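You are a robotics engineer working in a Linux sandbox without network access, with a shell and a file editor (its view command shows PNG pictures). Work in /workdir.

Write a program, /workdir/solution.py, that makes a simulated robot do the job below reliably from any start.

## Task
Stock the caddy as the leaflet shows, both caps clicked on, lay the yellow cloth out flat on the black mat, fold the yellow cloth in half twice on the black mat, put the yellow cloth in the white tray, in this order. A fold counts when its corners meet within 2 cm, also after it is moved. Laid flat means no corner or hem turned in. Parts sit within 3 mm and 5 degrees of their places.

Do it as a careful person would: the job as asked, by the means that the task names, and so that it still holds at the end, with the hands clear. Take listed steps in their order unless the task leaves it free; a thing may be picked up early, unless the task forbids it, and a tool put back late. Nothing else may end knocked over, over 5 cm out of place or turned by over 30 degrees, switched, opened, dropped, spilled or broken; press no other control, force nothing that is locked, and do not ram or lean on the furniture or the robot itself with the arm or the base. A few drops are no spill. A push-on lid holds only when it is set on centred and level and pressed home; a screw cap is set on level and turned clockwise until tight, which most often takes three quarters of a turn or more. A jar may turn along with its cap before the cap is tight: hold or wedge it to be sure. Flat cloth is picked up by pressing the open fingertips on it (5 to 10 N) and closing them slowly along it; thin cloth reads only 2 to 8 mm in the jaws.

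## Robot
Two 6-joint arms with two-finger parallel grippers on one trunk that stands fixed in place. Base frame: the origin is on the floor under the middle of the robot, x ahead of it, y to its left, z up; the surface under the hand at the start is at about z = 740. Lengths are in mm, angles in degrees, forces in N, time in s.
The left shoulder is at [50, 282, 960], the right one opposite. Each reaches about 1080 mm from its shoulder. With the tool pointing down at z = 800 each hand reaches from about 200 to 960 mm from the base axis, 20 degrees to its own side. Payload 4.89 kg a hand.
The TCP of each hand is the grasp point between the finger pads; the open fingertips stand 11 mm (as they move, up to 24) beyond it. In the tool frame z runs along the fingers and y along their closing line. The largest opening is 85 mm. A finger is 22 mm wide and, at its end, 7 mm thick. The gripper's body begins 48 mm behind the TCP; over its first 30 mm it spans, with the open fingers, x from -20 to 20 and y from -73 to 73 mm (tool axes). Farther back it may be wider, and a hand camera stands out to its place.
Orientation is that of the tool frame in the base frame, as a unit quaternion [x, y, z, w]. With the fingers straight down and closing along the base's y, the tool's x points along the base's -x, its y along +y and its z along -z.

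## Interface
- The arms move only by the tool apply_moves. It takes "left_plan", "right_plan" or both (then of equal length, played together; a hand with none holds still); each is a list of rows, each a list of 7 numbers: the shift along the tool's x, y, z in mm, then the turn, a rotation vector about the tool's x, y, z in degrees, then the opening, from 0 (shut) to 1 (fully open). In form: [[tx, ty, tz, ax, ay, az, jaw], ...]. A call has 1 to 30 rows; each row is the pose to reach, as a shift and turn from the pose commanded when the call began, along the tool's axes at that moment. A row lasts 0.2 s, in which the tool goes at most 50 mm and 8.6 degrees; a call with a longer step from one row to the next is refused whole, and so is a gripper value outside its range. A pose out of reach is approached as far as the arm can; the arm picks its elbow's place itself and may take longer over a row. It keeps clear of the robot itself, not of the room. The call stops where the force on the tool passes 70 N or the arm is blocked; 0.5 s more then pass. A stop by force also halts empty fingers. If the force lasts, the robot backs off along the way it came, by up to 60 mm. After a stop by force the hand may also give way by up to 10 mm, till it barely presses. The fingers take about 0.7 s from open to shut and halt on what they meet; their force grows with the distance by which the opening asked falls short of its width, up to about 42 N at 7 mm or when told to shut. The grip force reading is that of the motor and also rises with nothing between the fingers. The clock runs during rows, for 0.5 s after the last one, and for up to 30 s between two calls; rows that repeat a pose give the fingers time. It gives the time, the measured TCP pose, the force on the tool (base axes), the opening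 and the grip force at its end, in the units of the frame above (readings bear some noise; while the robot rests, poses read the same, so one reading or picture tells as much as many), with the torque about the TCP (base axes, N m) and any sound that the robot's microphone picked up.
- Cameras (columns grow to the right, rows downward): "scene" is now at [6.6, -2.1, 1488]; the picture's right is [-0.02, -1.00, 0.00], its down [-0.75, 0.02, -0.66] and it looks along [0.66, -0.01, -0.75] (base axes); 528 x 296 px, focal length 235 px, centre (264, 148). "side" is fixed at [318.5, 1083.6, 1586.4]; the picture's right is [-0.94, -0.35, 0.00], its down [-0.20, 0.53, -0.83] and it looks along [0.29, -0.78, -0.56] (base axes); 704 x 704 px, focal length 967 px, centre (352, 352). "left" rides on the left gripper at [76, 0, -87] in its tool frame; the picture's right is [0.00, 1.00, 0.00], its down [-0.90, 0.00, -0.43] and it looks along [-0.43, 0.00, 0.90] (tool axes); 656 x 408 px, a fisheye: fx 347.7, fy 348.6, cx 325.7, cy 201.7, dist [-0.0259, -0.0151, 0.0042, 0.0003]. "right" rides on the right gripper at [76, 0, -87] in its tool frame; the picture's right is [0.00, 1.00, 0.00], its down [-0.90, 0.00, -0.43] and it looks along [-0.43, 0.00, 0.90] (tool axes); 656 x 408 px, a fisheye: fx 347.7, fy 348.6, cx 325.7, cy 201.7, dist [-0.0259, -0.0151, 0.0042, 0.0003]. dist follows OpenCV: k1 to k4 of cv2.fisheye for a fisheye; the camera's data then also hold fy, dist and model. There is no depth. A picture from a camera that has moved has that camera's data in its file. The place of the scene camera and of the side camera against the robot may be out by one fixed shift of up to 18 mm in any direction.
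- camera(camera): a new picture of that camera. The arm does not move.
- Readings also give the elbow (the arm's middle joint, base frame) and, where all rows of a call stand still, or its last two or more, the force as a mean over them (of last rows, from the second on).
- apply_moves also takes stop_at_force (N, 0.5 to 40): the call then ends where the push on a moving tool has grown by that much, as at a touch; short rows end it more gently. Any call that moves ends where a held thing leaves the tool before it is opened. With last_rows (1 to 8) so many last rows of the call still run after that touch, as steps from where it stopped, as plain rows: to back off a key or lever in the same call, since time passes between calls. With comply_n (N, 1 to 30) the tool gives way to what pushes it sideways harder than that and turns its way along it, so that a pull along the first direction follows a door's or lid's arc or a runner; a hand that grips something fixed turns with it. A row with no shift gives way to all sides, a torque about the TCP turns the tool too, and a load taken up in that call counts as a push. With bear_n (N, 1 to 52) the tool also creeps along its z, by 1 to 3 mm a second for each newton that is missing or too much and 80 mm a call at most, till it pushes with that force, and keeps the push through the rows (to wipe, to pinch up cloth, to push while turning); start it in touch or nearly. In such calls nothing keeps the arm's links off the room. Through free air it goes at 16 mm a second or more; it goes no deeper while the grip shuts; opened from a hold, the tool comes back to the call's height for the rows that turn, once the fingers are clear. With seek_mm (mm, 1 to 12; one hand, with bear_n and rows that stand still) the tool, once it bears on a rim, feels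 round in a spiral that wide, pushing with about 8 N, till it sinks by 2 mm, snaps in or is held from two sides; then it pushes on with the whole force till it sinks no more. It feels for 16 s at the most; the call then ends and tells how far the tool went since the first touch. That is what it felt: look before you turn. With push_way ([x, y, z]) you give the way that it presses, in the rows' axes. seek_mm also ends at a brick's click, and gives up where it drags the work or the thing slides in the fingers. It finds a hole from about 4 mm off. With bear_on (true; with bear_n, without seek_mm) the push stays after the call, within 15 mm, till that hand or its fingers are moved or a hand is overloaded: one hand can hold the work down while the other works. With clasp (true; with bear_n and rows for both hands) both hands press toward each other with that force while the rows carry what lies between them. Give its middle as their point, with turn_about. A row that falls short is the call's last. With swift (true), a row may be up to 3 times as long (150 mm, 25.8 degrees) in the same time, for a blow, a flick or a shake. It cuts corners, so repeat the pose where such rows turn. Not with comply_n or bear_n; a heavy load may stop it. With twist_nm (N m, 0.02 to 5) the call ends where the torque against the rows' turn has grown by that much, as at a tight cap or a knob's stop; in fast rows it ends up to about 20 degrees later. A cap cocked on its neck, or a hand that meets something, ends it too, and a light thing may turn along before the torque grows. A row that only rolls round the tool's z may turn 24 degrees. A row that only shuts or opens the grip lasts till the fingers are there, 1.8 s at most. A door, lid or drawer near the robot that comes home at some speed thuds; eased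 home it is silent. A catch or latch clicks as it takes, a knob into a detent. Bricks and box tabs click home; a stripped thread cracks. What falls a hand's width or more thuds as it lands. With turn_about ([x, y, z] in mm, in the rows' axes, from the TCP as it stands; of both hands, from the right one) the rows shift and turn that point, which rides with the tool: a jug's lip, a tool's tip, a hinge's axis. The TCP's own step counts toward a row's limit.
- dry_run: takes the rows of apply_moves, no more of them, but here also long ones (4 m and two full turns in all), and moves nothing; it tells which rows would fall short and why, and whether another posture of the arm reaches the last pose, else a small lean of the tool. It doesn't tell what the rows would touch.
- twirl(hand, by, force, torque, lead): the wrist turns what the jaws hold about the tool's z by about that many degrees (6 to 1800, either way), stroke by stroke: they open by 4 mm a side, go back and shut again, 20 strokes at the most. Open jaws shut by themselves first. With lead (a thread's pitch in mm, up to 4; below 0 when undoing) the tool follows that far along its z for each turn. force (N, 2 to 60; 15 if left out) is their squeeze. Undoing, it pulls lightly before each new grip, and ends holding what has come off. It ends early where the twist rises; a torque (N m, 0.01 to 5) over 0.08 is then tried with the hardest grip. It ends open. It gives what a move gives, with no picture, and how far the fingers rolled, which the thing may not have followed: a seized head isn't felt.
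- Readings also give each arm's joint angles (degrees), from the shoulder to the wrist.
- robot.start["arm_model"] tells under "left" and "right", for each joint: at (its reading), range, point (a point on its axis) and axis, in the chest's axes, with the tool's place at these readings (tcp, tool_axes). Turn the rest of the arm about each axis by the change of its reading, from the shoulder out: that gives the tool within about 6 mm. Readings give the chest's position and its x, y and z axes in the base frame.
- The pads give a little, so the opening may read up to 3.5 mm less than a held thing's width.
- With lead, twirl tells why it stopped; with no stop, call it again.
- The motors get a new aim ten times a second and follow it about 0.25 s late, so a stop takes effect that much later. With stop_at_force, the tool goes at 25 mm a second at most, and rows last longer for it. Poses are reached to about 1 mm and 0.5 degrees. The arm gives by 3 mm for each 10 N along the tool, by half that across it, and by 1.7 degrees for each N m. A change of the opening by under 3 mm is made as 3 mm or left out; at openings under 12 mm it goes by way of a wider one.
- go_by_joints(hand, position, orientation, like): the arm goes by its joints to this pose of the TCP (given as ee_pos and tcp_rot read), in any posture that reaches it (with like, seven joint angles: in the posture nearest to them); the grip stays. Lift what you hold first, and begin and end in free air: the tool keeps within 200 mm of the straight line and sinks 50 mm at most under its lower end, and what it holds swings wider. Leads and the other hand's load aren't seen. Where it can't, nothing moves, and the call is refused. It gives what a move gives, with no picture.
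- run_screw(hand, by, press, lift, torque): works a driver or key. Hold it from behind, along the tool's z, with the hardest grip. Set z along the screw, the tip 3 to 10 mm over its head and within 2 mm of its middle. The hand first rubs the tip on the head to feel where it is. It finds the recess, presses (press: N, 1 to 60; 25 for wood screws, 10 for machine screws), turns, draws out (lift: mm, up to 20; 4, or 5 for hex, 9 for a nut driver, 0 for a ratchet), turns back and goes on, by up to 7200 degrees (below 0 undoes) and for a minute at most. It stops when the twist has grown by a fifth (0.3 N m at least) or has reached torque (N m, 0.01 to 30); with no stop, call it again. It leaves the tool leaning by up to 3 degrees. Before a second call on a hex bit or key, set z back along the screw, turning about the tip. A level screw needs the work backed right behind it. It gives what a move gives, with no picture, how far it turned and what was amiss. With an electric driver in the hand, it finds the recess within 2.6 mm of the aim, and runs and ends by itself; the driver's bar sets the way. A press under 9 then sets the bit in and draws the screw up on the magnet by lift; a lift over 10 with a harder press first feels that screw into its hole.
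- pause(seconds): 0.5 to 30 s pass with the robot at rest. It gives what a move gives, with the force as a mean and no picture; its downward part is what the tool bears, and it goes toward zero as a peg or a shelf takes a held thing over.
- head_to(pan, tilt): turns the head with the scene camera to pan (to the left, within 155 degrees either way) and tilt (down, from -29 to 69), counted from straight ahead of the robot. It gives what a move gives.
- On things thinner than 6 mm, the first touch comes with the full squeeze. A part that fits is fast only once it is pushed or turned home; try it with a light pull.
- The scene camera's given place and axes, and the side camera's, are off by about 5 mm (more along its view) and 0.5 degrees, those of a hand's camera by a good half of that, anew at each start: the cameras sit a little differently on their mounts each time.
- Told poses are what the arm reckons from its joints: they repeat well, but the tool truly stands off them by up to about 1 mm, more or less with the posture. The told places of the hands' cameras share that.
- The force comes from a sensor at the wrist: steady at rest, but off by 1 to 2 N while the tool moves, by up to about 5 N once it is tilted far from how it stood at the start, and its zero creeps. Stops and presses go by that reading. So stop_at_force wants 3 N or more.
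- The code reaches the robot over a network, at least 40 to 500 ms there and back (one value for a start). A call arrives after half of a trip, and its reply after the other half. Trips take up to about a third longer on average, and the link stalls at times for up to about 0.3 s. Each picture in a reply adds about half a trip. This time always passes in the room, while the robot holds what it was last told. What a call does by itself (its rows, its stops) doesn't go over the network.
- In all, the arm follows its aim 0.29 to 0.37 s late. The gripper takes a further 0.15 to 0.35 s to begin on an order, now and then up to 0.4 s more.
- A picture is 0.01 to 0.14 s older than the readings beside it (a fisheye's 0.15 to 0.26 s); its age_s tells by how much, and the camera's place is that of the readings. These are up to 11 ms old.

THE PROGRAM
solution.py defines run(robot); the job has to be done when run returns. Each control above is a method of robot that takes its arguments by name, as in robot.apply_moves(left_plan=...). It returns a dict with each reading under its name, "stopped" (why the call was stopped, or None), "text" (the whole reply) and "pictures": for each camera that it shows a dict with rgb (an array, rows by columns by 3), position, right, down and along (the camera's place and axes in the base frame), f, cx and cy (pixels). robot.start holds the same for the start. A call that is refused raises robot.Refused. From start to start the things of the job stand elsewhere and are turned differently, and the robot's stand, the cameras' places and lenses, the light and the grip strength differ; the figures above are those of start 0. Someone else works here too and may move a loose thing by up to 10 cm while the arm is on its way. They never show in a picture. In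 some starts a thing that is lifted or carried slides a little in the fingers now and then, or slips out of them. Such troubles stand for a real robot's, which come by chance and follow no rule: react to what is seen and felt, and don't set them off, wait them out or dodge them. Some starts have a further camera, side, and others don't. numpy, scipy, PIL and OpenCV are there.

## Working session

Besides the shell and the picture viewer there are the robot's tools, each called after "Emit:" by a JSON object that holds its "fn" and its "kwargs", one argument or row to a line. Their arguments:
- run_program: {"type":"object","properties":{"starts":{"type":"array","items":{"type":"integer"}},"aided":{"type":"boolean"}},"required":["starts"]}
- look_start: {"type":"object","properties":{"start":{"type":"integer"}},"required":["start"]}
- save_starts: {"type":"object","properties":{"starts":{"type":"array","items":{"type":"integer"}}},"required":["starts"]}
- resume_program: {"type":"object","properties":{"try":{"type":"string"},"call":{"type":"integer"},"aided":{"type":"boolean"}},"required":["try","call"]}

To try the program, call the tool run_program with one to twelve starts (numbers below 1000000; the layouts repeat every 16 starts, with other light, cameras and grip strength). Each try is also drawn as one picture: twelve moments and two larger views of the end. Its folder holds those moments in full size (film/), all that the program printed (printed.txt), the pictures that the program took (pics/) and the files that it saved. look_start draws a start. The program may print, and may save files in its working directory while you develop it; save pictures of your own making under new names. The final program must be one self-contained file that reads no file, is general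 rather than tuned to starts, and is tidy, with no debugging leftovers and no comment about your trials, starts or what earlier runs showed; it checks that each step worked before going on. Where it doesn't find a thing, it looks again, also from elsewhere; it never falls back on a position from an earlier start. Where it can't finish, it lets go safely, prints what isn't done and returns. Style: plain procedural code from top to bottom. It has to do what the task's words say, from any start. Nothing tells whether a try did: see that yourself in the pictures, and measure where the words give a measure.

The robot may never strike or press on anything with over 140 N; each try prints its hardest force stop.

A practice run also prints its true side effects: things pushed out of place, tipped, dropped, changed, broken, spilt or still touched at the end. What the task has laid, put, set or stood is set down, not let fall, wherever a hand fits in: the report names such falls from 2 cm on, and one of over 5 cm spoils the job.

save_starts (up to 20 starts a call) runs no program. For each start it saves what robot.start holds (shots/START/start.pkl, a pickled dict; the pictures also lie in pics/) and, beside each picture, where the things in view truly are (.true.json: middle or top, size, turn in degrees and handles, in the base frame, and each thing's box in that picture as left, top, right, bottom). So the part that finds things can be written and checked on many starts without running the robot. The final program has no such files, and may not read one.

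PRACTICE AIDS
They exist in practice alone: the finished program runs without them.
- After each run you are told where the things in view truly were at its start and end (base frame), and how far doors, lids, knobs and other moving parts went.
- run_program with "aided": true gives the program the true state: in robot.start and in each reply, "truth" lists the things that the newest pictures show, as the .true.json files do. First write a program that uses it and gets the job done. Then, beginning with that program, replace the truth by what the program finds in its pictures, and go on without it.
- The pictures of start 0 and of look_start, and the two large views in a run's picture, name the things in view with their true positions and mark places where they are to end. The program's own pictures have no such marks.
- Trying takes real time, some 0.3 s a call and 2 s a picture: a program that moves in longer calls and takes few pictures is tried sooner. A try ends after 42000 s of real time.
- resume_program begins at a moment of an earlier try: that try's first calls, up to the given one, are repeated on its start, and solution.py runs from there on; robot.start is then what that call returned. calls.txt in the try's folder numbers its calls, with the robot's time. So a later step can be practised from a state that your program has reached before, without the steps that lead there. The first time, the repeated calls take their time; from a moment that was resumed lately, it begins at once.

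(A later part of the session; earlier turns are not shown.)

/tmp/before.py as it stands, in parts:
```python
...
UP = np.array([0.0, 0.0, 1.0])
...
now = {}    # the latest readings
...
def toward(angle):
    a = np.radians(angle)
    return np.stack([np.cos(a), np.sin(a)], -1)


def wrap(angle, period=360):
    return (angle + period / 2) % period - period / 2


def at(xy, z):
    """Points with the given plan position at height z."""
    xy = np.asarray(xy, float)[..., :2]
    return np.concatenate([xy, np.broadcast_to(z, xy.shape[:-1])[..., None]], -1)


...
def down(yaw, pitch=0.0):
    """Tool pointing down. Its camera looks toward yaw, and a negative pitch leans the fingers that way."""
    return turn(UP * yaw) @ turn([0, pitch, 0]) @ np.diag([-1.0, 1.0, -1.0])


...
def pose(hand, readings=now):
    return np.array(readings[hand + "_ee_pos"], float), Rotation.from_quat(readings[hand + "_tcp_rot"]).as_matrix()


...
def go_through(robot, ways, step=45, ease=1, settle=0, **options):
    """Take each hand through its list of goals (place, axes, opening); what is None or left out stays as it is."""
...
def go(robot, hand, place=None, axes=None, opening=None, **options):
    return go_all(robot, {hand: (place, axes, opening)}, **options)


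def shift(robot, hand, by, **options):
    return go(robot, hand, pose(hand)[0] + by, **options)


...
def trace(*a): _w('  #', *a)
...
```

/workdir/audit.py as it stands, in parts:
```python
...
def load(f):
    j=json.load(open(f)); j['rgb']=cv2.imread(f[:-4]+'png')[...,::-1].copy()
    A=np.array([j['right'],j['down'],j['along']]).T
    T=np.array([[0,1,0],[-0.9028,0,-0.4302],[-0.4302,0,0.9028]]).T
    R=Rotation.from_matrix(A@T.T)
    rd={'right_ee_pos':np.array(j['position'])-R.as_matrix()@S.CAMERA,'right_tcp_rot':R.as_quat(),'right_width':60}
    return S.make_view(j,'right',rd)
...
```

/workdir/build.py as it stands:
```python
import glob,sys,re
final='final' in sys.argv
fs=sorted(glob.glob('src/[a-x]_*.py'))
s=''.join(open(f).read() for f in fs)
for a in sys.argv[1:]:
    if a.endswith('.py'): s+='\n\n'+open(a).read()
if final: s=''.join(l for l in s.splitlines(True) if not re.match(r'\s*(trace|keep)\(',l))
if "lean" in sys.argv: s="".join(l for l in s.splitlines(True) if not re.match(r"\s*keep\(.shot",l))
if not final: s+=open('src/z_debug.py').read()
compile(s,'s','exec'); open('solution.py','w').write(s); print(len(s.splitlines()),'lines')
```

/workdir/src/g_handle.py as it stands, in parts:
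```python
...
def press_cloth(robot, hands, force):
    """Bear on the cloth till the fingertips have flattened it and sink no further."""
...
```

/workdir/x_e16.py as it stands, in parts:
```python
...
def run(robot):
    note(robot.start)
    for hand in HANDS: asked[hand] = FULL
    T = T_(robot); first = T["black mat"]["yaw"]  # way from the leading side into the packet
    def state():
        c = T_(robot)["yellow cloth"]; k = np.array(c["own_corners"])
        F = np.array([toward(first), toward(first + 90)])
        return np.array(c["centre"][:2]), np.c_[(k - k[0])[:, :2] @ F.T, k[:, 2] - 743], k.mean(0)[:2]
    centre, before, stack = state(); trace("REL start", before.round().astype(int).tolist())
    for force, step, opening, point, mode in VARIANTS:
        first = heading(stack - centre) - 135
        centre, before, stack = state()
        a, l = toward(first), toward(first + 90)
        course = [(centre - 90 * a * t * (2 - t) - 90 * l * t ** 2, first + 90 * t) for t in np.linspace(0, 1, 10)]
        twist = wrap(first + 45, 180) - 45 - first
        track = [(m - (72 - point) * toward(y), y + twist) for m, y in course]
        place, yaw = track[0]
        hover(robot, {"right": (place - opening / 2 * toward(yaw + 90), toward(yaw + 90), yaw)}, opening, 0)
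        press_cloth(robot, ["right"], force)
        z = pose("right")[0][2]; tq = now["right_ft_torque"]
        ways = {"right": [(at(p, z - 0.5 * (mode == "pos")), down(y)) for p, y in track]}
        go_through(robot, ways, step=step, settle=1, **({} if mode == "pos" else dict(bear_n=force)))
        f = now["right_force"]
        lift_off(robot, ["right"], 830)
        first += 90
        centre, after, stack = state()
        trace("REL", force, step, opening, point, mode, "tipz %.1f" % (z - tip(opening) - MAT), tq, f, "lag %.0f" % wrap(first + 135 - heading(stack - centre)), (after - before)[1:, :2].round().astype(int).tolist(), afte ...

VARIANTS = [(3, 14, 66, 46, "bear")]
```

Emit:
{"fn": "resume_program", "kwargs": {
  "try": "135_start1014",
  "call": 321,
  "aided": true
}}

```text
start 1014: the program ran to its end; ended at 807 s after 73 calls; force stops 0; side effects: none; picture: runs/136_start1014/film.png
truly, at the start (base frame, mm): cleaning caddy middle [575.0, 273.0, 758.0], turned 92.0 degrees; screen spray middle [444.0, 349.0, 792.0], turned -5.0 degrees; dusting brush middle [384.0, 336.0, 787.0], turned -24.0 degrees; swab tube middle [483.0, 403.0, 773.0], turned 154.0 degrees; spray cap middle [559.0, 406.0, 754.0], turned 136.0 degrees; swab tube top middle [789.0, 355.0, 750.0], turned 104.0 degrees; yellow cloth middle [755.0, -411.0, 769.0], its own corners [[744.0, -405.0, 741.0], [828.0, -366.0, 744.0], [693.0, -391.0, 748.0], [647.0, -396.0, 742.0]], 20% lying open; black mat top [558.0, -3.0, 742.0], turned -97.0 degrees; white tray top [445.0, -357.0, 744.0], turned -97.0 degrees; white tray middle [445.0, -357.0, 752.0], turned -97.0 degrees; bit packet middle [493.0, -544.0, 748.0], turned -11.0 degrees; pick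 tin middle [587.0, -555.0, 748.0], turned -97.0 degrees; battery packet middle [374.0, -529.0, 748.0], turned -4.0 degrees; teal kit box inner wall middle [453.0, -664.0, 741.0], turned to -0.0 degrees (shut 90.0, open 0.0); teal kit box wall top middle [450.0, -692.0, 741.0], turned to -0.0 degrees (shut 90.0, open 0.0); leaflet middle [912.0, -9.0, 873.0], turned -99.0 degrees
truly, at the end (base frame, mm): cleaning caddy middle [575.0, 273.0, 758.0], turned 93.0 degrees; screen spray middle [577.0, 227.0, 800.0], turned 46.0 degrees; dusting brush middle [575.0, 275.0, 794.0], turned -24.0 degrees; swab tube middle [573.0, 319.0, 780.0], turned 154.0 degrees; spray cap middle [578.0, 227.0, 842.0], turned 136.0 degrees; swab tube top middle [573.0, 320.0, 813.0], turned 104.0 degrees; yellow cloth middle [432.0, -181.0, 754.0], its own corners [[329.0, -199.0, 743.0], [322.0, -176.0, 743.0], [499.0, -263.0, 744.0], [467.0, -268.0, 769.0]], 28% lying open; black mat top [558.0, -3.0, 742.0], turned -97.0 degrees; white tray top [466.0, -372.0, 744.0], turned -98.0 degrees; white tray middle [466.0, -372.0, 752.0], turned -98.0 degrees; battery packet middle [374.0, -529.0, 748.0], turned -4.0 degrees; bit packet middle [493.0, -544.0, 748.0], turned -11.0 degrees; pick tin middle [587.0, -555.0, 748.0], turned -97.0 degrees
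truly, parts that move: teal kit box inner wall turns from 90 (shut) to 0 (open) degrees: -0 at the start, -0 to -0 on the way, -0 at the end; teal kit box wall top turns from 90 (shut) to 0 (open) degrees: -0 at the start, -0 to -0 on the way, -0 at the end; teal kit box front wall turns from 90 (shut) to 0 (open) degrees: -0 at the start, -0 to -0 on the way, -0 at the end; teal kit box left front ear turns from 90 (shut) to 0 (open) degrees: -0 at the start, -0 to -0 on the way, -0 at the end
```

```bash
cd /workdir && grep -E "REL|approached|meet" runs/136_start1014/log.txt | cut -c1-170
```

```text
  # REL start [[0, 0, 1], [-1, -1, 0], [3, -9, 18], [5, 11, 2]]
  # REL 10 14 66 46 bear tipz 3.1 [-0.05, 0.13, -0.01] [5.9, 1.1, 10.7] lag 5 [[1, 0], [-12, -3], [0, -2]] [1, 0, 15, 2]
  # REL 4 14 66 46 bear tipz 3.6 [0.0, 0.08, 0.03] [0.0, 2.5, 3.4] lag -4 [[0, -3], [-17, 36], [-7, -1]] [-56, -57, -23, -58]
  # REL 10 14 84 30 bear tipz 1.1 [-0.26, -0.42, -0.08] [0.3, 1.2, 8.7] lag 61 [[3, 1], [-128, 2], [-24, 18]] [1, 0, 8, 0]
  # REL 20 14 66 46 bear tipz 2.8 [-0.25, 0.19, 0.01] [-3.5, -0.3, 8.7] lag 0 [[0, 0], [2, 58], [-1, 2]] [0, 0, 14, 0]
  # REL 10 14 66 46 bear tipz 2.9 [-0.25, 0.03, -0.03] [1.9, -3.5, 10.8] lag -1 [[1, 1], [7, 17], [1, -1]] [1, 0, 14, 0]
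  # REL 4 14 66 46 bear tipz 3.8 [-0.12, 0.02, 0.02] [2.1, 1.6, 2.4] lag 12 [[-1, -2], [-22, 14], [-4, 8]] [1, 0, 11, 0]
  # REL 10 14 84 30 bear tipz 1.5 [-0.15, 0.04, -0.02] [-1.3, 4.3, 7.8] lag 45 [[3, -12], [-120, 82], [-141, 49]] [0, 0, 11, 0]
  # REL 20 14 66 46 bear tipz 1.5 [0.06, 0.27, 0.11] [-5.4, 4.9, 16.5] lag 42 [[5, -12], [2, 95], [2, 80]] [0, 0, 1, 26]
```

```bash
cd /workdir && python3 - <<'E'
import glob,re,numpy as np
R={}
for d in glob.glob('runs/11[56]_*')+glob.glob('runs/127_*'):
    on=False;r=[];z=[]
    for l in open(d+'/log.txt'):
        if 'DO fold1' in l: on=True
        if on and ' tow/go_through' in l:
            for f in re.findall(r'F(\[.*?\])',l): f=np.array(eval(f)); r.append(np.hypot(*f[:2])/max(f[2],1))
    if r: R.setdefault(int(d.split('start')[1])%16,[]).append(round(float(np.mean(r[:5])),2))
for k in sorted(R): print(k,R[k])
E
cat > v16.sh <<'E'
#!/bin/bash
sed -i "s/^VARIANTS = .*/VARIANTS = [$1]/" x_e16.py; python3 build.py x_e16.py >/dev/null
E
chmod +x v16.sh; ./v16.sh '(3, 14, 66, 46, "bear")'
```

```text
0 [0.43]
1 [0.45]
2 [0.37]
3 [0.5]
4 [0.41, 0.4]
5 [0.43, 0.48, 0.48]
6 [0.5, 0.42, 0.45, 0.28]
7 [0.38, 0.41, 0.44, 0.47]
8 [0.42, 0.42, 0.41]
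9 [0.41, 0.36]
10 [0.41, 0.48]
11 [0.43, 0.39]
12 [0.48, 0.34]
13 [0.4, 0.45]
14 [0.47]
15 [0.4, 0.47]
```

Emit:
{"fn": "resume_program", "kwargs": {
  "try": "135_start1014",
  "call": 321,
  "aided": true
}}

```text
start 1014: the program ran to its end; ended at 695 s after 10 calls; force stops 0; side effects: none; picture: runs/137_start1014/film.png
truly, at the start (base frame, mm): cleaning caddy middle [575.0, 273.0, 758.0], turned 92.0 degrees; screen spray middle [444.0, 349.0, 792.0], turned -5.0 degrees; dusting brush middle [384.0, 336.0, 787.0], turned -24.0 degrees; swab tube middle [483.0, 403.0, 773.0], turned 154.0 degrees; spray cap middle [559.0, 406.0, 754.0], turned 136.0 degrees; swab tube top middle [789.0, 355.0, 750.0], turned 104.0 degrees; yellow cloth middle [755.0, -411.0, 769.0], its own corners [[744.0, -405.0, 741.0], [828.0, -366.0, 744.0], [693.0, -391.0, 748.0], [647.0, -396.0, 742.0]], 20% lying open; black mat top [558.0, -3.0, 742.0], turned -97.0 degrees; white tray top [445.0, -357.0, 744.0], turned -97.0 degrees; white tray middle [445.0, -357.0, 752.0], turned -97.0 degrees; bit packet middle [493.0, -544.0, 748.0], turned -11.0 degrees; pick tin middle [587.0, -555.0, 748.0], turned -97.0 degrees; battery packet middle [374.0, -529.0, 748.0], turned -4.0 degrees; teal kit box inner wall middle [453.0, -664.0, 741.0], turned to -0.0 degrees (shut 90.0, open 0.0); teal kit box wall top middle [450.0, -692.0, 741.0], turned to -0.0 degrees (shut 90.0, open 0.0); leaflet middle [912.0, -9.0, 873.0], turned -99.0 degrees
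truly, at the end (base frame, mm): cleaning caddy middle [575.0, 273.0, 758.0], turned 93.0 degrees; screen spray middle [577.0, 227.0, 800.0], turned 46.0 degrees; dusting brush middle [575.0, 275.0, 794.0], turned -24.0 degrees; swab tube middle [573.0, 319.0, 780.0], turned 154.0 degrees; spray cap middle [578.0, 227.0, 842.0], turned 136.0 degrees; swab tube top middle [573.0, 320.0, 813.0], turned 104.0 degrees; yellow cloth middle [441.0, 31.0, 746.0], its own corners [[388.0, 112.0, 744.0], [387.0, 111.0, 743.0], [374.0, 102.0, 756.0], [393.0, 120.0, 745.0]], 28% lying open; black mat top [558.0, -3.0, 742.0], turned -97.0 degrees; white tray top [445.0, -357.0, 744.0], turned -97.0 degrees; white tray middle [445.0, -357.0, 752.0], turned -97.0 degrees
truly, parts that move: teal kit box inner wall turns from 90 (shut) to 0 (open) degrees: -0 at the start, -0 to -0 on the way, -0 at the end; teal kit box wall top turns from 90 (shut) to 0 (open) degrees: -0 at the start, -0 to -0 on the way, -0 at the end
```

```bash
cd /workdir && ./v16.sh '(24, 14, 66, 46, "bear")'
```

```text
(no output)
```

Emit:
{"fn": "resume_program", "kwargs": {
  "try": "135_start1014",
  "call": 321,
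  "aided": true
}}

```text
start 1014: the program ran to its end; ended at 698 s after 11 calls; force stops 0; side effects: none; picture: runs/138_start1014/film.png
truly, at the start (base frame, mm): cleaning caddy middle [575.0, 273.0, 758.0], turned 92.0 degrees; screen spray middle [444.0, 349.0, 792.0], turned -5.0 degrees; dusting brush middle [384.0, 336.0, 787.0], turned -24.0 degrees; swab tube middle [483.0, 403.0, 773.0], turned 154.0 degrees; spray cap middle [559.0, 406.0, 754.0], turned 136.0 degrees; swab tube top middle [789.0, 355.0, 750.0], turned 104.0 degrees; yellow cloth middle [755.0, -411.0, 769.0], its own corners [[744.0, -405.0, 741.0], [828.0, -366.0, 744.0], [693.0, -391.0, 748.0], [647.0, -396.0, 742.0]], 20% lying open; black mat top [558.0, -3.0, 742.0], turned -97.0 degrees; white tray top [445.0, -357.0, 744.0], turned -97.0 degrees; white tray middle [445.0, -357.0, 752.0], turned -97.0 degrees; bit packet middle [493.0, -544.0, 748.0], turned -11.0 degrees; pick tin middle [587.0, -555.0, 748.0], turned -97.0 degrees; battery packet middle [374.0, -529.0, 748.0], turned -4.0 degrees; teal kit box inner wall middle [453.0, -664.0, 741.0], turned to -0.0 degrees (shut 90.0, open 0.0); teal kit box wall top middle [450.0, -692.0, 741.0], turned to -0.0 degrees (shut 90.0, open 0.0); leaflet middle [912.0, -9.0, 873.0], turned -99.0 degrees
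truly, at the end (base frame, mm): cleaning caddy middle [575.0, 273.0, 758.0], turned 93.0 degrees; screen spray middle [577.0, 227.0, 800.0], turned 46.0 degrees; dusting brush middle [575.0, 275.0, 794.0], turned -24.0 degrees; swab tube middle [573.0, 319.0, 780.0], turned 154.0 degrees; spray cap middle [578.0, 227.0, 842.0], turned 136.0 degrees; swab tube top middle [573.0, 320.0, 813.0], turned 104.0 degrees; yellow cloth middle [439.0, 28.0, 751.0], its own corners [[390.0, 91.0, 744.0], [390.0, 87.0, 743.0], [369.0, 76.0, 755.0], [387.0, 95.0, 746.0]], 23% lying open; black mat top [558.0, -3.0, 742.0], turned -97.0 degrees; white tray top [445.0, -357.0, 744.0], turned -97.0 degrees; white tray middle [445.0, -357.0, 752.0], turned -97.0 degrees
truly, parts that move: teal kit box inner wall turns from 90 (shut) to 0 (open) degrees: -0 at the start, -0 to -0 on the way, -0 at the end; teal kit box wall top turns from 90 (shut) to 0 (open) degrees: -0 at the start, -0 to -0 on the way, -0 at the end
```

```bash
cd /workdir && ./v16.sh '(10, 4, 66, 46, "bear")'
```

```text
(no output)
```

Emit:
{"fn": "resume_program", "kwargs": {
  "try": "135_start1014",
  "call": 321,
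  "aided": true
}}

```text
start 1014: the program ran to its end; ended at 702 s after 12 calls; force stops 0; side effects: none; picture: runs/139_start1014/film.png
truly, at the start (base frame, mm): cleaning caddy middle [575.0, 273.0, 758.0], turned 92.0 degrees; screen spray middle [444.0, 349.0, 792.0], turned -5.0 degrees; dusting brush middle [384.0, 336.0, 787.0], turned -24.0 degrees; swab tube middle [483.0, 403.0, 773.0], turned 154.0 degrees; spray cap middle [559.0, 406.0, 754.0], turned 136.0 degrees; swab tube top middle [789.0, 355.0, 750.0], turned 104.0 degrees; yellow cloth middle [755.0, -411.0, 769.0], its own corners [[744.0, -405.0, 741.0], [828.0, -366.0, 744.0], [693.0, -391.0, 748.0], [647.0, -396.0, 742.0]], 20% lying open; black mat top [558.0, -3.0, 742.0], turned -97.0 degrees; white tray top [445.0, -357.0, 744.0], turned -97.0 degrees; white tray middle [445.0, -357.0, 752.0], turned -97.0 degrees; bit packet middle [493.0, -544.0, 748.0], turned -11.0 degrees; pick tin middle [587.0, -555.0, 748.0], turned -97.0 degrees; battery packet middle [374.0, -529.0, 748.0], turned -4.0 degrees; teal kit box inner wall middle [453.0, -664.0, 741.0], turned to -0.0 degrees (shut 90.0, open 0.0); teal kit box wall top middle [450.0, -692.0, 741.0], turned to -0.0 degrees (shut 90.0, open 0.0); leaflet middle [912.0, -9.0, 873.0], turned -99.0 degrees
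truly, at the end (base frame, mm): cleaning caddy middle [575.0, 273.0, 758.0], turned 93.0 degrees; screen spray middle [577.0, 227.0, 800.0], turned 46.0 degrees; dusting brush middle [575.0, 275.0, 794.0], turned -24.0 degrees; swab tube middle [573.0, 319.0, 780.0], turned 154.0 degrees; spray cap middle [578.0, 227.0, 842.0], turned 136.0 degrees; swab tube top middle [573.0, 320.0, 813.0], turned 104.0 degrees; yellow cloth middle [440.0, 31.0, 746.0], its own corners [[387.0, 112.0, 744.0], [387.0, 111.0, 743.0], [377.0, 102.0, 758.0], [393.0, 120.0, 745.0]], 28% lying open; black mat top [558.0, -3.0, 742.0], turned -97.0 degrees; white tray top [445.0, -357.0, 744.0], turned -97.0 degrees; white tray middle [445.0, -357.0, 752.0], turned -97.0 degrees
truly, parts that move: teal kit box inner wall turns from 90 (shut) to 0 (open) degrees: -0 at the start, -0 to -0 on the way, -0 at the end; teal kit box wall top turns from 90 (shut) to 0 (open) degrees: -0 at the start, -0 to -0 on the way, -0 at the end
```

```bash
cd /workdir && grep -hE "REL|approached|meet" runs/13[789]_start1014/log.txt | cut -c1-170
```

```text
  # REL start [[0, 0, 1], [-1, -1, 0], [3, -9, 18], [5, 11, 2]]
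  # REL 3 14 66 46 bear tipz 4.1 [-0.12, 0.06, 0.01] [2.2, 0.6, 2.9] lag 4 [[0, 0], [-16, -3], [-1, -2]] [1, 0, 13, 2]
  # REL start [[0, 0, 1], [-1, -1, 0], [3, -9, 18], [5, 11, 2]]
  # REL 24 14 66 46 bear tipz 2.3 [-0.04, 0.26, 0.0] [4.2, 1.8, 10.7] lag -4 [[1, -3], [-22, -8], [-8, -7]] [1, 0, 12, 3]
  # REL start [[0, 0, 1], [-1, -1, 0], [3, -9, 18], [5, 11, 2]]
  # REL 10 4 66 46 bear tipz 3.1 [-0.05, 0.03, 0.0] [5.2, 1.8, 11.2] lag 5 [[1, 0], [-12, -2], [0, -2]] [1, 0, 15, 2]
```

```bash
cd /workdir && ls runs/135_start1014/pics/*.png | tail -26 | xargs -n1 basename | tr '\n' ' '; python3 - <<'E'
import cv2,glob,numpy as np
fs=[f for f in sorted(glob.glob('/workdir/runs/135_start1014/pics/*.png')) if 340<int(f.split('/')[-1][:3])<380]
ims=[]
for f in fs:
    im=cv2.imread(f); h=cv2.cvtColor(im,cv2.COLOR_BGR2HSV); m=np.uint8((h[...,0]>18)&(h[...,0]<32)&(h[...,1]>150))
    n,lab,st,c=cv2.connectedComponentsWithStats(m)
    if n<2: continue
    k=1+st[1:,4].argmax(); x,y,w,hh,a=st[k]
    if a<5000: continue
    r=max(w,hh)/2+15; M=np.array([[170/r,0,170-(x+w/2)*170/r],[0,170/r,170-(y+hh/2)*170/r]])
    o=cv2.warpAffine(im,M,(340,340),flags=cv2.INTER_CUBIC); cv2.putText(o,f.split('/')[-1],(2,12),0,0.45,(0,0,255),1); ims.append(o)
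ims=(ims+[np.zeros_like(ims[0])]*9)[:9]
cv2.imwrite('/workdir/v/a.png',np.vstack([np.hstack(ims[i:i+3]) for i in (0,3,6)]))
E
```

```text
331_right.png 339_right.png 341_right.png 343_right.png 345_right.png 348_right.png 354_left.png 355_right.png 361_right.png 363_right.png 365_right.png 369_right.png 377_right.png 379_right.png 381_right.png 383_right.png 386_right.png 395_right.png 397_right.png 399_right.png 401_right.png 403_right.png 411_left.png 412_right.png 419_right.png 421_right.png 
```

View /workdir/v/a.png

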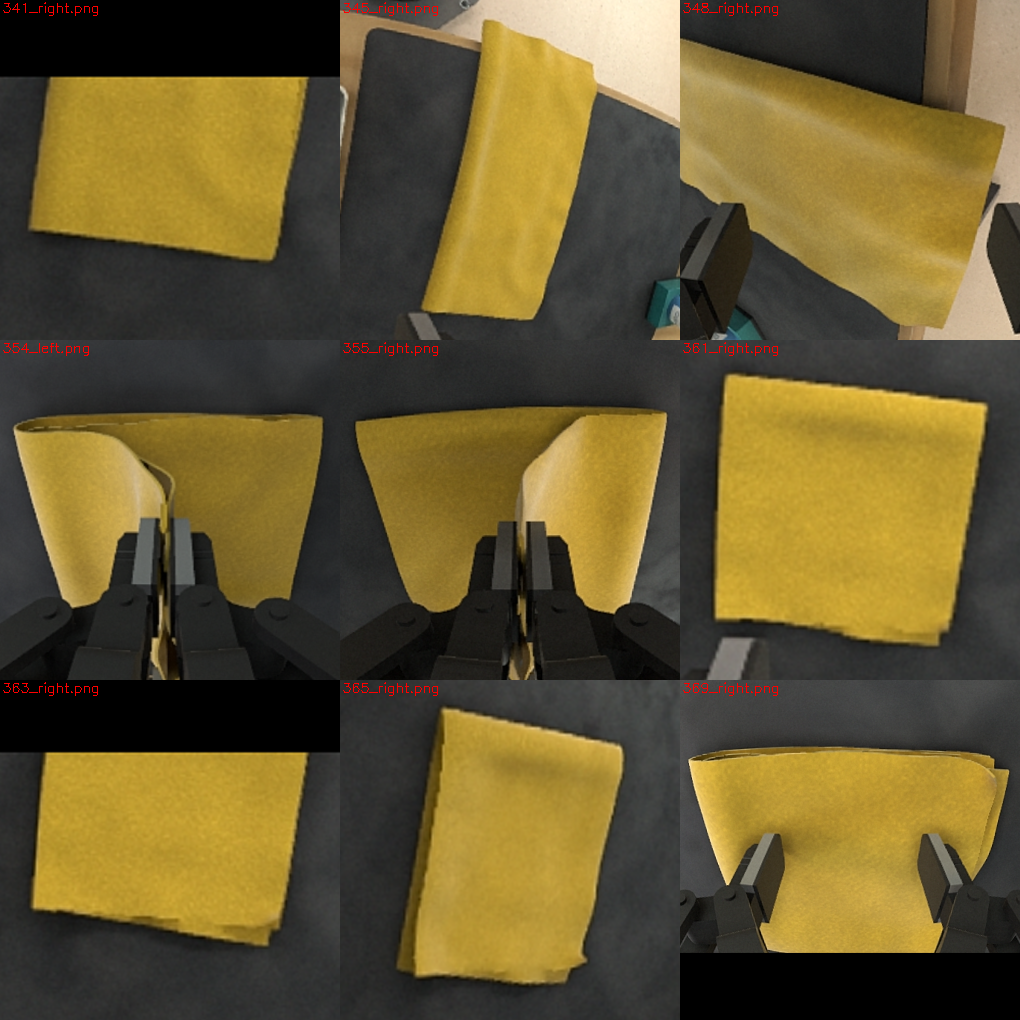

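```bash
cd /workdir && python3 - <<'E'
s=open('x_e16.py').read()
a=s.index('        ways = {"right"'); b=s.index('        f = now["right_force"]')
s=s[:a]+'''        f0 = first
        def show(w): trace("REL", w, state()[1].round().astype(int).tolist(), now["right_force"])
        show("pressed")
        for i, j in ((1, 2), (2, 3), (3, 6), (6, 10)):
            go_through(robot, {"right": [(at(p, pose("right")[0][2]), down(y)) for p, y in track[i:j]]}, step=step, settle=1, bear_n=force)
            first = course[j - 1][1]; show("t%d" % j)
        for k in range(4):
            shift(robot, "right", at(4 * toward(first), 0), settle=1, bear_n=force); show("back")
        first = f0
'''+s[b:]
s=s[:s.index('VARIANTS = [')]+'VARIANTS = [(10, 14, 66, 46, "bear")]\n'
open('x_e17.py','w').write(s)
E
python3 build.py x_e17.py
```

```text
1886 lines
```

Emit:
{"fn": "resume_program", "kwargs": {
  "try": "135_start1014",
  "call": 321,
  "aided": true
}}

```text
start 1014: the program ran to its end; ended at 705 s after 27 calls; force stops 0; side effects: none; picture: runs/140_start1014/film.png
truly, at the start (base frame, mm): cleaning caddy middle [575.0, 273.0, 758.0], turned 92.0 degrees; screen spray middle [444.0, 349.0, 792.0], turned -5.0 degrees; dusting brush middle [384.0, 336.0, 787.0], turned -24.0 degrees; swab tube middle [483.0, 403.0, 773.0], turned 154.0 degrees; spray cap middle [559.0, 406.0, 754.0], turned 136.0 degrees; swab tube top middle [789.0, 355.0, 750.0], turned 104.0 degrees; yellow cloth middle [755.0, -411.0, 769.0], its own corners [[744.0, -405.0, 741.0], [828.0, -366.0, 744.0], [693.0, -391.0, 748.0], [647.0, -396.0, 742.0]], 20% lying open; black mat top [558.0, -3.0, 742.0], turned -97.0 degrees; white tray top [445.0, -357.0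, 744.0], turned -97.0 degrees; white tray middle [445.0, -357.0, 752.0], turned -97.0 degrees; bit packet middle [493.0, -544.0, 748.0], turned -11.0 degrees; pick tin middle [587.0, -555.0, 748.0], turned -97.0 degrees; battery packet middle [374.0, -529.0, 748.0], turned -4.0 degrees; teal kit box inner wall middle [453.0, -664.0, 741.0], turned to -0.0 degrees (shut 90.0, open 0.0); teal kit box wall top middle [450.0, -692.0, 741.0], turned to -0.0 degrees (shut 90.0, open 0.0); leaflet middle [912.0, -9.0, 873.0], turned -99.0 degrees
truly, at the end (base frame, mm): cleaning caddy middle [575.0, 273.0, 758.0], turned 93.0 degrees; screen spray middle [577.0, 227.0, 800.0], turned 46.0 degrees; dusting brush middle [575.0, 275.0, 794.0], turned -24.0 degrees; swab tube middle [573.0, 319.0, 780.0], turned 154.0 degrees; spray cap middle [578.0, 227.0, 842.0], turned 136.0 degrees; swab tube top middle [573.0, 320.0, 813.0], turned 104.0 degrees; yellow cloth middle [447.0, 30.0, 746.0], its own corners [[394.0, 110.0, 744.0], [393.0, 109.0, 743.0], [387.0, 100.0, 759.0], [400.0, 119.0, 745.0]], 28% lying open; black mat top [558.0, -3.0, 742.0], turned -97.0 degrees; white tray top [445.0, -357.0, 744.0], turned -97.0 degrees; white tray middle [445.0, -357.0, 752.0], turned -97.0 degrees
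truly, parts that move: teal kit box inner wall turns from 90 (shut) to 0 (open) degrees: -0 at the start, -0 to -0 on the way, -0 at the end; teal kit box wall top turns from 90 (shut) to 0 (open) degrees: -0 at the start, -0 to -0 on the way, -0 at the end
```

```bash
cd /workdir && grep -hE "REL|approached|meet" runs/140_start1014/log.txt | cut -c1-170
```

```text
  # REL start [[0, 0, 1], [-1, -1, 0], [3, -9, 18], [5, 11, 2]]
  # REL pressed [[0, 0, 1], [-1, -1, 0], [3, -9, 18], [5, 11, 2]] [-1.0, -1.4, 10.6]
  # REL t2 [[0, 0, 1], [-1, -1, 0], [-3, -11, 18], [5, 10, 2]] [1.7, -3.1, 6.9]
  # REL t3 [[0, 0, 1], [-1, -1, 0], [-5, -11, 18], [5, 10, 2]] [1.9, -3.4, 8.9]
  # REL t6 [[0, 0, 1], [-1, -1, 0], [-5, -11, 17], [6, 10, 2]] [4.2, -2.0, 9.2]
  # REL t10 [[0, 0, 1], [-1, -1, 0], [-9, -13, 17], [5, 9, 2]] [5.6, 1.4, 10.1]
  # REL back [[0, 0, 1], [0, -1, 0], [-8, -13, 18], [5, 9, 2]] [-1.1, 2.2, 12.1]
  # REL back [[0, 0, 1], [0, -1, 0], [-8, -12, 17], [6, 10, 2]] [-4.8, 2.0, 10.8]
  # REL back [[0, 0, 1], [-1, -1, 0], [-8, -12, 17], [5, 10, 2]] [-4.3, 1.6, 10.8]
  # REL back [[0, 0, 1], [-1, -1, 0], [-7, -12, 17], [6, 10, 2]] [-4.6, 1.7, 10.7]
  # REL 10 14 66 46 bear tipz 3.1 [-0.04, 0.1, -0.01] [-4.6, 1.7, 10.7] lag 5 [[0, 0], [-9, -2], [0, -1]] [1, 0, 16, 2]
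```

```bash
cd /workdir && cat > t35.py <<'E'
import glob,re,sys,numpy as np
out=[]
for d in sorted(sum([glob.glob('runs/%s*'%a) for a in sys.argv[1:]],[]),key=lambda d:int(d.split('start')[1])%16):
    do=None; last={}; before={}; c=None; edge={}; tq=''; zs={}
    for l in open(d+'/log.txt'):
        if '# DO' in l: do=l.split()[2]; before[do]=c
        if '# TRUE' in l: c=np.array(eval(re.search(r'TRUE (\[\[.*?\]\])',l)[1]),float); last[do]=c
        if '# edge' in l and do not in edge: edge[do]=l.split(']')[1].strip()
        if 'tow/press' in l and do not in zs or 'tow/press' in l and zs[do][1]: zs[do]=([round(eval(p)[2]-759.3,1) for p in re.findall(r' [lr] (\[.*?\])',l)],True)
        if ' tow/go' in l and do in zs: zs[do]=(zs[do][0],False)
    if 'tray' not in last: continue
    f0,f1,f2,f3=before['fold1'],before['fold2'],before['tray'],last['tray']
    near=np.argsort(f0[:,0])[:2]; far=np.argsort(f0[:,0])[2:]
    nl,nr=sorted(near,key=lambda i:-f0[i,1]); fl,fr=sorted(far,key=lambda i:-f0[i,1])
    o=[fr,nr,nl,fl]; a=(f2[o]-f2[fr]); a=np.c_[-a[:,1],a[:,0],a[:,2]]; b=f3[o]-f3[fr]
    if abs(b).max()>50: continue
    u=(f1[nl]-f1[fl])[:2]*[-1,1]; v=(f1[nr]-f1[fr])[:2]*[-1,-1]
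    F=lambda v:'%3d %3d'%tuple(v[:2])
    print(d[14:],'%2d'%(int(d[14:])%16),'f1: 2-1',F(v),' 3-4',F(u),'| strip: 2-1',F(a[1,:2]-v),' 3-4',F((a[2]-a[3])[:2]-u),'| quarter:',' ;'.join(F(x) for x in np.diff(b-a,axis=0)),'|',edge['tray'],zs['tray'][0])
    out.append([a,b])
np.save('/tmp/AB.npy',out)
E
python3 t35.py 115 116 127
```

```text
256  0 f1: 2-1  -4  -1  3-4  -1  -2 | strip: 2-1  -1   1  3-4   2   4 | quarter:  10   0 ; -1  -1 ;  0  -2 | 3.69 (-70, 10) [2.9]
241  1 f1: 2-1  -1   3  3-4 -10  -6 | strip: 2-1   0  -3  3-4   6   9 | quarter:   0   0 ; -2  -4 ; -5  -4 | 1.40 (-70, 10) [2.7]
242  2 f1: 2-1   4   2  3-4  -6  -8 | strip: 2-1  -2  -1  3-4   5  10 | quarter:   1   0 ;  1  -1 ; -1   0 | -0.01 (-70, 10) [3.2]
243  3 f1: 2-1   1   2  3-4 -11  -4 | strip: 2-1   1   1  3-4   6   6 | quarter:   1  -1 ;  5   1 ; -3  -3 | -1.29 (-70, 10) [3.1]
244  4 f1: 2-1  -1   4  3-4  -7  -5 | strip: 2-1  -2  -3  3-4  11  12 | quarter:   1   0 ; -3  -2 ;  1  -1 | 2.86 (-70, 10) [3.0]
277  5 f1: 2-1   0   0  3-4  -6  -1 | strip: 2-1   0   0  3-4   5   5 | quarter:   0   0 ;  1  -1 ; -3  -4 | 3.84 (-70, 5) [2.6]
261  5 f1: 2-1   6  -1  3-4   2  -1 | strip: 2-1  -2   4  3-4   1   5 | quarter:   1  -2 ; -7  -4 ;  0  -3 | 8.18 (-70, 5) [3.2]
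309  5 f1: 2-1  -1  -6  3-4   3   3 | strip: 2-1  -1   2  3-4   2   6 | quarter:   1   0 ;  0  -2 ; -1  -1 | 1.80 (-70, 5) [3.0]
246  6 f1: 2-1   1   1  3-4  -5  -7 | strip: 2-1   1   2  3-4   3  20 | quarter:   0   0 ; -1   0 ; -2   4 | 3.78 (-70, 10) [3.8]
262  6 f1: 2-1  -3  -1  3-4   3  -1 | strip: 2-1  -1  -1  3-4  -1   4 | quarter:   3   1 ; -3  -1 ; -6  -8 | 4.96 (-70, 10) [2.7]
326  6 f1: 2-1  -1   0  3-4   1  -2 | strip: 2-1  -1  -2  3-4  12   9 | quarter:   1   0 ;  2   0 ; -5  -6 | 2.46 (-70, 10) [3.1]
310  6 f1: 2-1  -1   0  3-4   2  -3 | strip: 2-1   4   5  3-4   5   5 | quarter:  -3  -1 ;  0   0 ;  3  -3 | 3.29 (-70, 10) [3.1]
263  7 f1: 2-1   0  -2  3-4   7   1 | strip: 2-1   0  -1  3-4  -4   3 | quarter:   1   0 ; -2  -2 ; -2  -5 | 2.68 (-70, 10) [2.2]
247  7 f1: 2-1  -2   0  3-4   2  -2 | strip: 2-1   0   1  3-4   0   9 | quarter:   1  -1 ; -2  -1 ;  1  -2 | 3.46 (-70, 10) [2.6]
311  7 f1: 2-1  -3 -12  3-4   6  16 | strip: 2-1   0   2  3-4   0   6 | quarter:   1   4 ; -3  -3 ;  0  -4 | 2.90 (-70, 10) [2.8]
327  7 f1: 2-1  -1  -2  3-4  -1   4 | strip: 2-1   1   2  3-4   0   9 | quarter:   0  -2 ;  3  -2 ;  0  -1 | 5.50 (-70, 10) [3.2]
280  8 f1: 2-1   3  -1  3-4  -1  -1 | strip: 2-1   0  -1  3-4   5   5 | quarter:  -1   1 ;  2  -3 ;  3   0 | 6.10 (-70, 5) [2.4]
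312  8 f1: 2-1   0  -5  3-4   6   0 | strip: 2-1   1   4  3-4  -3   9 | quarter:  -1  -1 ;  3   2 ;  0  -2 | 9.26 (-70, 5) [3.4]
265  9 f1: 2-1   3   0  3-4  -4  -3 | strip: 2-1  -1   0  3-4   1   4 | quarter:   3  -1 ;  2  -1 ; -4  -2 | 121.40 (45, 125) [2.9]
313  9 f1: 2-1   0  -3  3-4   2   0 | strip: 2-1  -1   1  3-4   3   5 | quarter:   1  -1 ;  1  -1 ;  1  -2 | 121.94 (45, 125) [3.6]
250 10 f1: 2-1   0   1  3-4  -7  -3 | strip: 2-1  -1  -1  3-4   4   6 | quarter:  -1   1 ;  0  -1 ; -2  -2 | 2.17 (-70, 10) [3.0]
314 10 f1: 2-1   1  -7  3-4   4  -1 | strip: 2-1   2   9  3-4   2   5 | quarter:   0  -1 ; -2  -1 ; -4  -4 | 4.82 (-70, 10) [3.2]
267 11 f1: 2-1  -1  -4  3-4  -3  -1 | strip: 2-1   1   1  3-4   2   3 | quarter:   1   1 ;  3   0 ; -3  -4 | 4.72 (-70, 10) [2.8]
315 11 f1: 2-1   2  -3  3-4  -3  -3 | strip: 2-1   1   2  3-4   5   6 | quarter:  -2  -1 ;  1  -2 ;  1  -1 | 4.20 (-70, 10) [2.8]
252 12 f1: 2-1  -2   0  3-4   4  -5 | strip: 2-1   0  -1  3-4   0   7 | quarter:   1  -1 ; -2  -1 ; -2  -4 | 0.33 (-70, 10) [3.0]
316 12 f1: 2-1  -1  -4  3-4  -3   1 | strip: 2-1   1   2  3-4   2   7 | quarter:   1   0 ;  1  -2 ; -1  -1 | 7.74 (-70, 10) [3.1]
253 13 f1: 2-1  -3  -5  3-4  -1  -4 | strip: 2-1   0   2  3-4   2   8 | quarter:   5   2 ;  2  -2 ;  0  -1 | 24.33 (-55, 25) [3.1]
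269 13 f1: 2-1  -1  -5  3-4   1  -3 | strip: 2-1   1   5  3-4   5  11 | quarter:   2   0 ;  0  -1 ;  2   0 | 18.64 (-55, 25) [3.7]
254 14 f1: 2-1   1   4  3-4  -4  -8 | strip: 2-1  -1   0  3-4   9   9 | quarter:   0  -1 ; -5  -1 ;  2  -2 | 3.84 (-70, 10) [3.1]
255 15 f1: 2-1   1   0  3-4  -1  -2 | strip: 2-1   0   0  3-4  -4  10 | quarter:   0  -1 ; -3  -2 ; -2  -2 | -0.37 (-70, 10) [2.6]
319 15 f1: 2-1  -2  -2  3-4  -2   3 | strip: 2-1   0   0  3-4   4   5 | quarter:  -1   1 ;  0  -3 ; -2  -3 | 4.58 (-70, 10) [3.1]
```

```bash
cd /workdir && cat > t36.py <<'E'
import numpy as np
from scipy.optimize import minimize
np.set_printoptions(precision=1,suppress=True,linewidth=200)
AB=np.load('/tmp/AB.npy'); AB=AB[np.abs(AB[:,0,2,0])<17]
U=np.array([[[471,-274,745],[473,-273,747],[473,-267,750],[473,-272,752]],[[536,-191,745],[538,-189,749],[539,-183,748],[538,-192,748]],
[[388,-288,745],[389,-287,746],[391,-280,747],[379,-302,755]],[[564,-338,745],[565,-339,747],[564,-333,748],[561,-340,752]],
[[494,-205,745],[494,-205,747],[495,-201,747],[486,-213,745]],[[437,-391,745],[435,-391,750],[436,-384,749],[436,-395,747]],
[[528,-288,745],[532,-287,748],[530,-283,750],[531,-293,760]],[[565,-215,745],[566,-218,747],[567,-211,752],[566,-219,758]],
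[[505,-256,745],[507,-259,748],[507,-251,754],[505,-258,754]],[[466,-319,745],[471,-319,747],[464,-312,751],[462,-322,750]],
[[528,-332,749],[510,-343,751],[509,-342,750],[510,-346,753]],[[497,-234,745],[498,-236,748],[496,-226,748],[497,-236,760]],
[[-1,-1,0],[0,0,1],[5,11,2],[3,-9,18]]],float)
U-=U[:,:1]; U[:,2:,1]-=2
D=np.r_[AB[:,0],AB[:,1],U]
def gaps(p):
    a,b,s,px,q=p; X=D+np.array([[0,0,0],[-a,s,0],[px-b,q-s,0],[px,q,0]])
    d=X[:,:,None]-X[:,None]
    return np.linalg.norm(d[...,:2],axis=-1).max((1,2)),np.linalg.norm(d,axis=-1).max((1,2))
def cost(p): return sum((1/(1+np.exp(-(g-20)/1.8))).mean() for g in gaps(p))/2
r=minimize(cost,np.zeros(5),method='Nelder-Mead',options=dict(initial_simplex=np.r_[np.zeros((1,5)),3*np.eye(5)],maxiter=4000,fatol=1e-7))
for p in (np.zeros(5),[0,0,0,0,2],r.x,[0,4,5,3,7],[-1,3,4,3,6]):
    g=gaps(p); print(np.array(p),'%.3f'%cost(p),np.median(g[0]).round(1),np.sort(g[0])[-6:],np.sort(g[1])[-9:])
E
python3 t36.py
```

```text
[0. 0. 0. 0. 0.] 0.086 8.9 [15.7 16.1 20.1 22.2 24.1 25.1] [19.5 20.4 20.8 20.9 21.3 22.2 24.4 25.7 26.3]
[0 0 0 0 2] 0.086 9.5 [15.8 17.5 20.1 22.2 22.8 25.1] [19.2 20.  20.3 20.9 21.2 22.2 23.2 25.7 26.3]
[ 3.7  4.6  4.9 -1.6  5.1] 0.059 9.2 [14.7 15.1 15.3 15.7 18.6 27.8] [18.3 18.3 19.  20.7 21.1 21.3 21.8 22.1 27.9]
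[0 4 5 3 7] 0.071 8.9 [15.1 16.1 18.6 18.8 18.9 22.4] [19.9 20.4 20.6 20.9 21.1 22.  22.4 23.7 24.5]
[-1  3  4  3  6] 0.071 8.5 [16.  17.5 18.  18.  20.1 21.5] [19.7 20.1 20.3 21.1 21.5 21.7 22.6 23.3 24.1]
```

```bash
cd /workdir && grep -h "go_through\|press" runs/138_start1014/log.txt | cut -c1-200; python3 - <<'E'
s=open('x_e16.py').read()
s=s.replace('for force, step, opening, point, mode in VARIANTS','for force, step, opening, point, mode, side, spin, tilt in VARIANTS')
s=s.replace('twist = wrap(first + 45, 180) - 45 - first','twist = wrap(first + 45, 180) - 45 - first + spin')
s=s.replace('(m - (72 - point) * toward(y), y + twist)','(m - (72 - point) * toward(y) + side * toward(y + 90), y + twist)')
s=s.replace('        press_cloth(robot, ["right"], force)\n','        if tilt: go(robot, "right", pose("right")[0] + 3 * UP, down(yaw, tilt))\n        press_cloth(robot, ["right"], force)\n')
s=s.replace('down(y)) for p, y in track','down(y, tilt)) for p, y in track').replace('point, mode, "tipz','point, side, spin, tilt, "tipz')
open('x_e16.py','w').write(s)
E
./v16.sh '(10, 14, 80, 24, "bear", 8, 0, 0)'
```

```text
4 hover/go_through 18 t684 2s r [519.9, -40.9, 807.5] F[1, 0, 0] w66.4 g0  
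5 hover/go_through 8 t686 2s r [518.4, -41.0, 771.9] F[1, 1, 0] w66.4 g0  
6 press_cloth 9 t689 6s r [519.3, -40.7, 761.8] F[-2, -4, 23] w68.4 g9  
7 press_cloth 4 t690 4s r [519.4, -40.7, 761.8] F[-2, -4, 23] w68.4 g9  
8 go_through 13 t694 16s r [411.1, 37.0, 738.5] F[4, 2, 11] w74.8 g13  
9 rise/go_through 5 t696 4s r [408.7, 36.4, 807.5] F[1, 1, 0] w64.4 g0 row 5 (right hand): the held thing left the tool; the commanded  
10 rise/go_through 2 t698 1s r [408.7, 36.4, 829.8] F[1, 1, 0] w67.3 g0  
```

Emit:
{"fn": "resume_program", "kwargs": {
  "try": "135_start1014",
  "call": 321,
  "aided": true
}}

```text
start 1014: the program ran to its end; ended at 696 s after 11 calls; force stops 0; side effects: none; picture: runs/141_start1014/film.png
truly, at the start (base frame, mm): cleaning caddy middle [575.0, 273.0, 758.0], turned 92.0 degrees; screen spray middle [444.0, 349.0, 792.0], turned -5.0 degrees; dusting brush middle [384.0, 336.0, 787.0], turned -24.0 degrees; swab tube middle [483.0, 403.0, 773.0], turned 154.0 degrees; spray cap middle [559.0, 406.0, 754.0], turned 136.0 degrees; swab tube top middle [789.0, 355.0, 750.0], turned 104.0 degrees; yellow cloth middle [755.0, -411.0, 769.0], its own corners [[744.0, -405.0, 741.0], [828.0, -366.0, 744.0], [693.0, -391.0, 748.0], [647.0, -396.0, 742.0]], 20% lying open; black mat top [558.0, -3.0, 742.0], turned -97.0 degrees; white tray top [445.0, -357.0, 744.0], turned -97.0 degrees; white tray middle [445.0, -357.0, 752.0], turned -97.0 degrees; bit packet middle [493.0, -544.0, 748.0], turned -11.0 degrees; pick tin middle [587.0, -555.0, 748.0], turned -97.0 degrees; battery packet middle [374.0, -529.0, 748.0], turned -4.0 degrees; teal kit box inner wall middle [453.0, -664.0, 741.0], turned to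 -0.0 degrees (shut 90.0, open 0.0); teal kit box wall top middle [450.0, -692.0, 741.0], turned to -0.0 degrees (shut 90.0, open 0.0); leaflet middle [912.0, -9.0, 873.0], turned -99.0 degrees
truly, at the end (base frame, mm): cleaning caddy middle [575.0, 273.0, 758.0], turned 93.0 degrees; screen spray middle [577.0, 227.0, 800.0], turned 46.0 degrees; dusting brush middle [575.0, 275.0, 794.0], turned -24.0 degrees; swab tube middle [573.0, 319.0, 780.0], turned 154.0 degrees; spray cap middle [578.0, 227.0, 842.0], turned 136.0 degrees; swab tube top middle [573.0, 320.0, 813.0], turned 104.0 degrees; yellow cloth middle [436.0, 34.0, 746.0], its own corners [[375.0, 109.0, 744.0], [374.0, 108.0, 743.0], [375.0, 105.0, 759.0], [381.0, 119.0, 745.0]], 27% lying open; black mat top [558.0, -3.0, 742.0], turned -97.0 degrees; white tray top [445.0, -357.0, 744.0], turned -97.0 degrees; white tray middle [445.0, -357.0, 752.0], turned -97.0 degrees
truly, parts that move: teal kit box inner wall turns from 90 (shut) to 0 (open) degrees: -0 at the start, -0 to -0 on the way, -0 at the end; teal kit box wall top turns from 90 (shut) to 0 (open) degrees: -0 at the start, -0 to -0 on the way, -0 at the end
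```

```bash
cd /workdir && ./v16.sh '(10, 14, 30, 40, "bear", -25, 0, 0)'
```

```text
(no output)
```

Emit:
{"fn": "resume_program", "kwargs": {
  "try": "135_start1014",
  "call": 321,
  "aided": true
}}

```text
start 1014: the program ran to its end; ended at 695 s after 10 calls; force stops 0; side effects: none; picture: runs/142_start1014/film.png
truly, at the start (base frame, mm): cleaning caddy middle [575.0, 273.0, 758.0], turned 92.0 degrees; screen spray middle [444.0, 349.0, 792.0], turned -5.0 degrees; dusting brush middle [384.0, 336.0, 787.0], turned -24.0 degrees; swab tube middle [483.0, 403.0, 773.0], turned 154.0 degrees; spray cap middle [559.0, 406.0, 754.0], turned 136.0 degrees; swab tube top middle [789.0, 355.0, 750.0], turned 104.0 degrees; yellow cloth middle [755.0, -411.0, 769.0], its own corners [[744.0, -405.0, 741.0], [828.0, -366.0, 744.0], [693.0, -391.0, 748.0], [647.0, -396.0, 742.0]], 20% lying open; black mat top [558.0, -3.0, 742.0], turned -97.0 degrees; white tray top [445.0, -357.0, 744.0], turned -97.0 degrees; white tray middle [445.0, -357.0, 752.0], turned -97.0 degrees; bit packet middle [493.0, -544.0, 748.0], turned -11.0 degrees; pick tin middle [587.0, -555.0, 748.0], turned -97.0 degrees; battery packet middle [374.0, -529.0, 748.0], turned -4.0 degrees; teal kit box inner wall middle [453.0, -664.0, 741.0], turned to -0.0 degrees (shut 90.0, open 0.0); teal kit box wall top middle [450.0, -692.0, 741.0], turned to -0.0 degrees (shut 90.0, open 0.0); leaflet middle [912.0, -9.0, 873.0], turned -99.0 degrees
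truly, at the end (base frame, mm): cleaning caddy middle [575.0, 273.0, 758.0], turned 93.0 degrees; screen spray middle [577.0, 227.0, 800.0], turned 46.0 degrees; dusting brush middle [575.0, 275.0, 794.0], turned -24.0 degrees; swab tube middle [573.0, 319.0, 780.0], turned 154.0 degrees; spray cap middle [578.0, 227.0, 842.0], turned 136.0 degrees; swab tube top middle [573.0, 320.0, 813.0], turned 104.0 degrees; yellow cloth middle [439.0, 30.0, 746.0], its own corners [[382.0, 109.0, 744.0], [382.0, 108.0, 743.0], [381.0, 99.0, 761.0], [388.0, 118.0, 745.0]], 27% lying open; black mat top [558.0, -3.0, 742.0], turned -97.0 degrees; white tray top [445.0, -357.0, 744.0], turned -97.0 degrees; white tray middle [445.0, -357.0, 752.0], turned -97.0 degrees
truly, parts that move: teal kit box inner wall turns from 90 (shut) to 0 (open) degrees: -0 at the start, -0 to -0 on the way, -0 at the end; teal kit box wall top turns from 90 (shut) to 0 (open) degrees: -0 at the start, -0 to -0 on the way, -0 at the end
```

```bash
cd /workdir && ./v16.sh '(10, 14, 66, 46, "bear", 0, 0, 15)'
```

```text
(no output)
```

Emit:
{"fn": "resume_program", "kwargs": {
  "try": "135_start1014",
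  "call": 321,
  "aided": true
}}

```text
start 1014: the program ran to its end; ended at 698 s after 12 calls; force stops 0; side effects: none; picture: runs/143_start1014/film.png
truly, at the start (base frame, mm): cleaning caddy middle [575.0, 273.0, 758.0], turned 92.0 degrees; screen spray middle [444.0, 349.0, 792.0], turned -5.0 degrees; dusting brush middle [384.0, 336.0, 787.0], turned -24.0 degrees; swab tube middle [483.0, 403.0, 773.0], turned 154.0 degrees; spray cap middle [559.0, 406.0, 754.0], turned 136.0 degrees; swab tube top middle [789.0, 355.0, 750.0], turned 104.0 degrees; yellow cloth middle [755.0, -411.0, 769.0], its own corners [[744.0, -405.0, 741.0], [828.0, -366.0, 744.0], [693.0, -391.0, 748.0], [647.0, -396.0, 742.0]], 20% lying open; black mat top [558.0, -3.0, 742.0], turned -97.0 degrees; white tray top [445.0, -357.0, 744.0], turned -97.0 degrees; white tray middle [445.0, -357.0, 752.0], turned -97.0 degrees; bit packet middle [493.0, -544.0, 748.0], turned -11.0 degrees; pick tin middle [587.0, -555.0, 748.0], turned -97.0 degrees; battery packet middle [374.0, -529.0, 748.0], turned -4.0 degrees; teal kit box inner wall middle [453.0, -664.0, 741.0], turned to -0.0 degrees (shut 90.0, open 0.0); teal kit box wall top middle [450.0, -692.0, 741.0], turned to -0.0 degrees (shut 90.0, open 0.0); leaflet middle [912.0, -9.0, 873.0], turned -99.0 degrees
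truly, at the end (base frame, mm): cleaning caddy middle [575.0, 273.0, 758.0], turned 93.0 degrees; screen spray middle [577.0, 227.0, 800.0], turned 46.0 degrees; dusting brush middle [575.0, 275.0, 794.0], turned -24.0 degrees; swab tube middle [573.0, 319.0, 780.0], turned 154.0 degrees; spray cap middle [578.0, 227.0, 842.0], turned 136.0 degrees; swab tube top middle [573.0, 320.0, 813.0], turned 104.0 degrees; yellow cloth middle [449.0, 31.0, 746.0], its own corners [[412.0, 115.0, 744.0], [411.0, 114.0, 743.0], [375.0, 99.0, 756.0], [393.0, 120.0, 743.0]], 30% lying open; black mat top [558.0, -3.0, 742.0], turned -97.0 degrees; white tray top [445.0, -357.0, 744.0], turned -97.0 degrees; white tray middle [445.0, -357.0, 752.0], turned -97.0 degrees
truly, parts that move: teal kit box inner wall turns from 90 (shut) to 0 (open) degrees: -0 at the start, -0 to -0 on the way, -0 at the end; teal kit box wall top turns from 90 (shut) to 0 (open) degrees: -0 at the start, -0 to -0 on the way, -0 at the end
```

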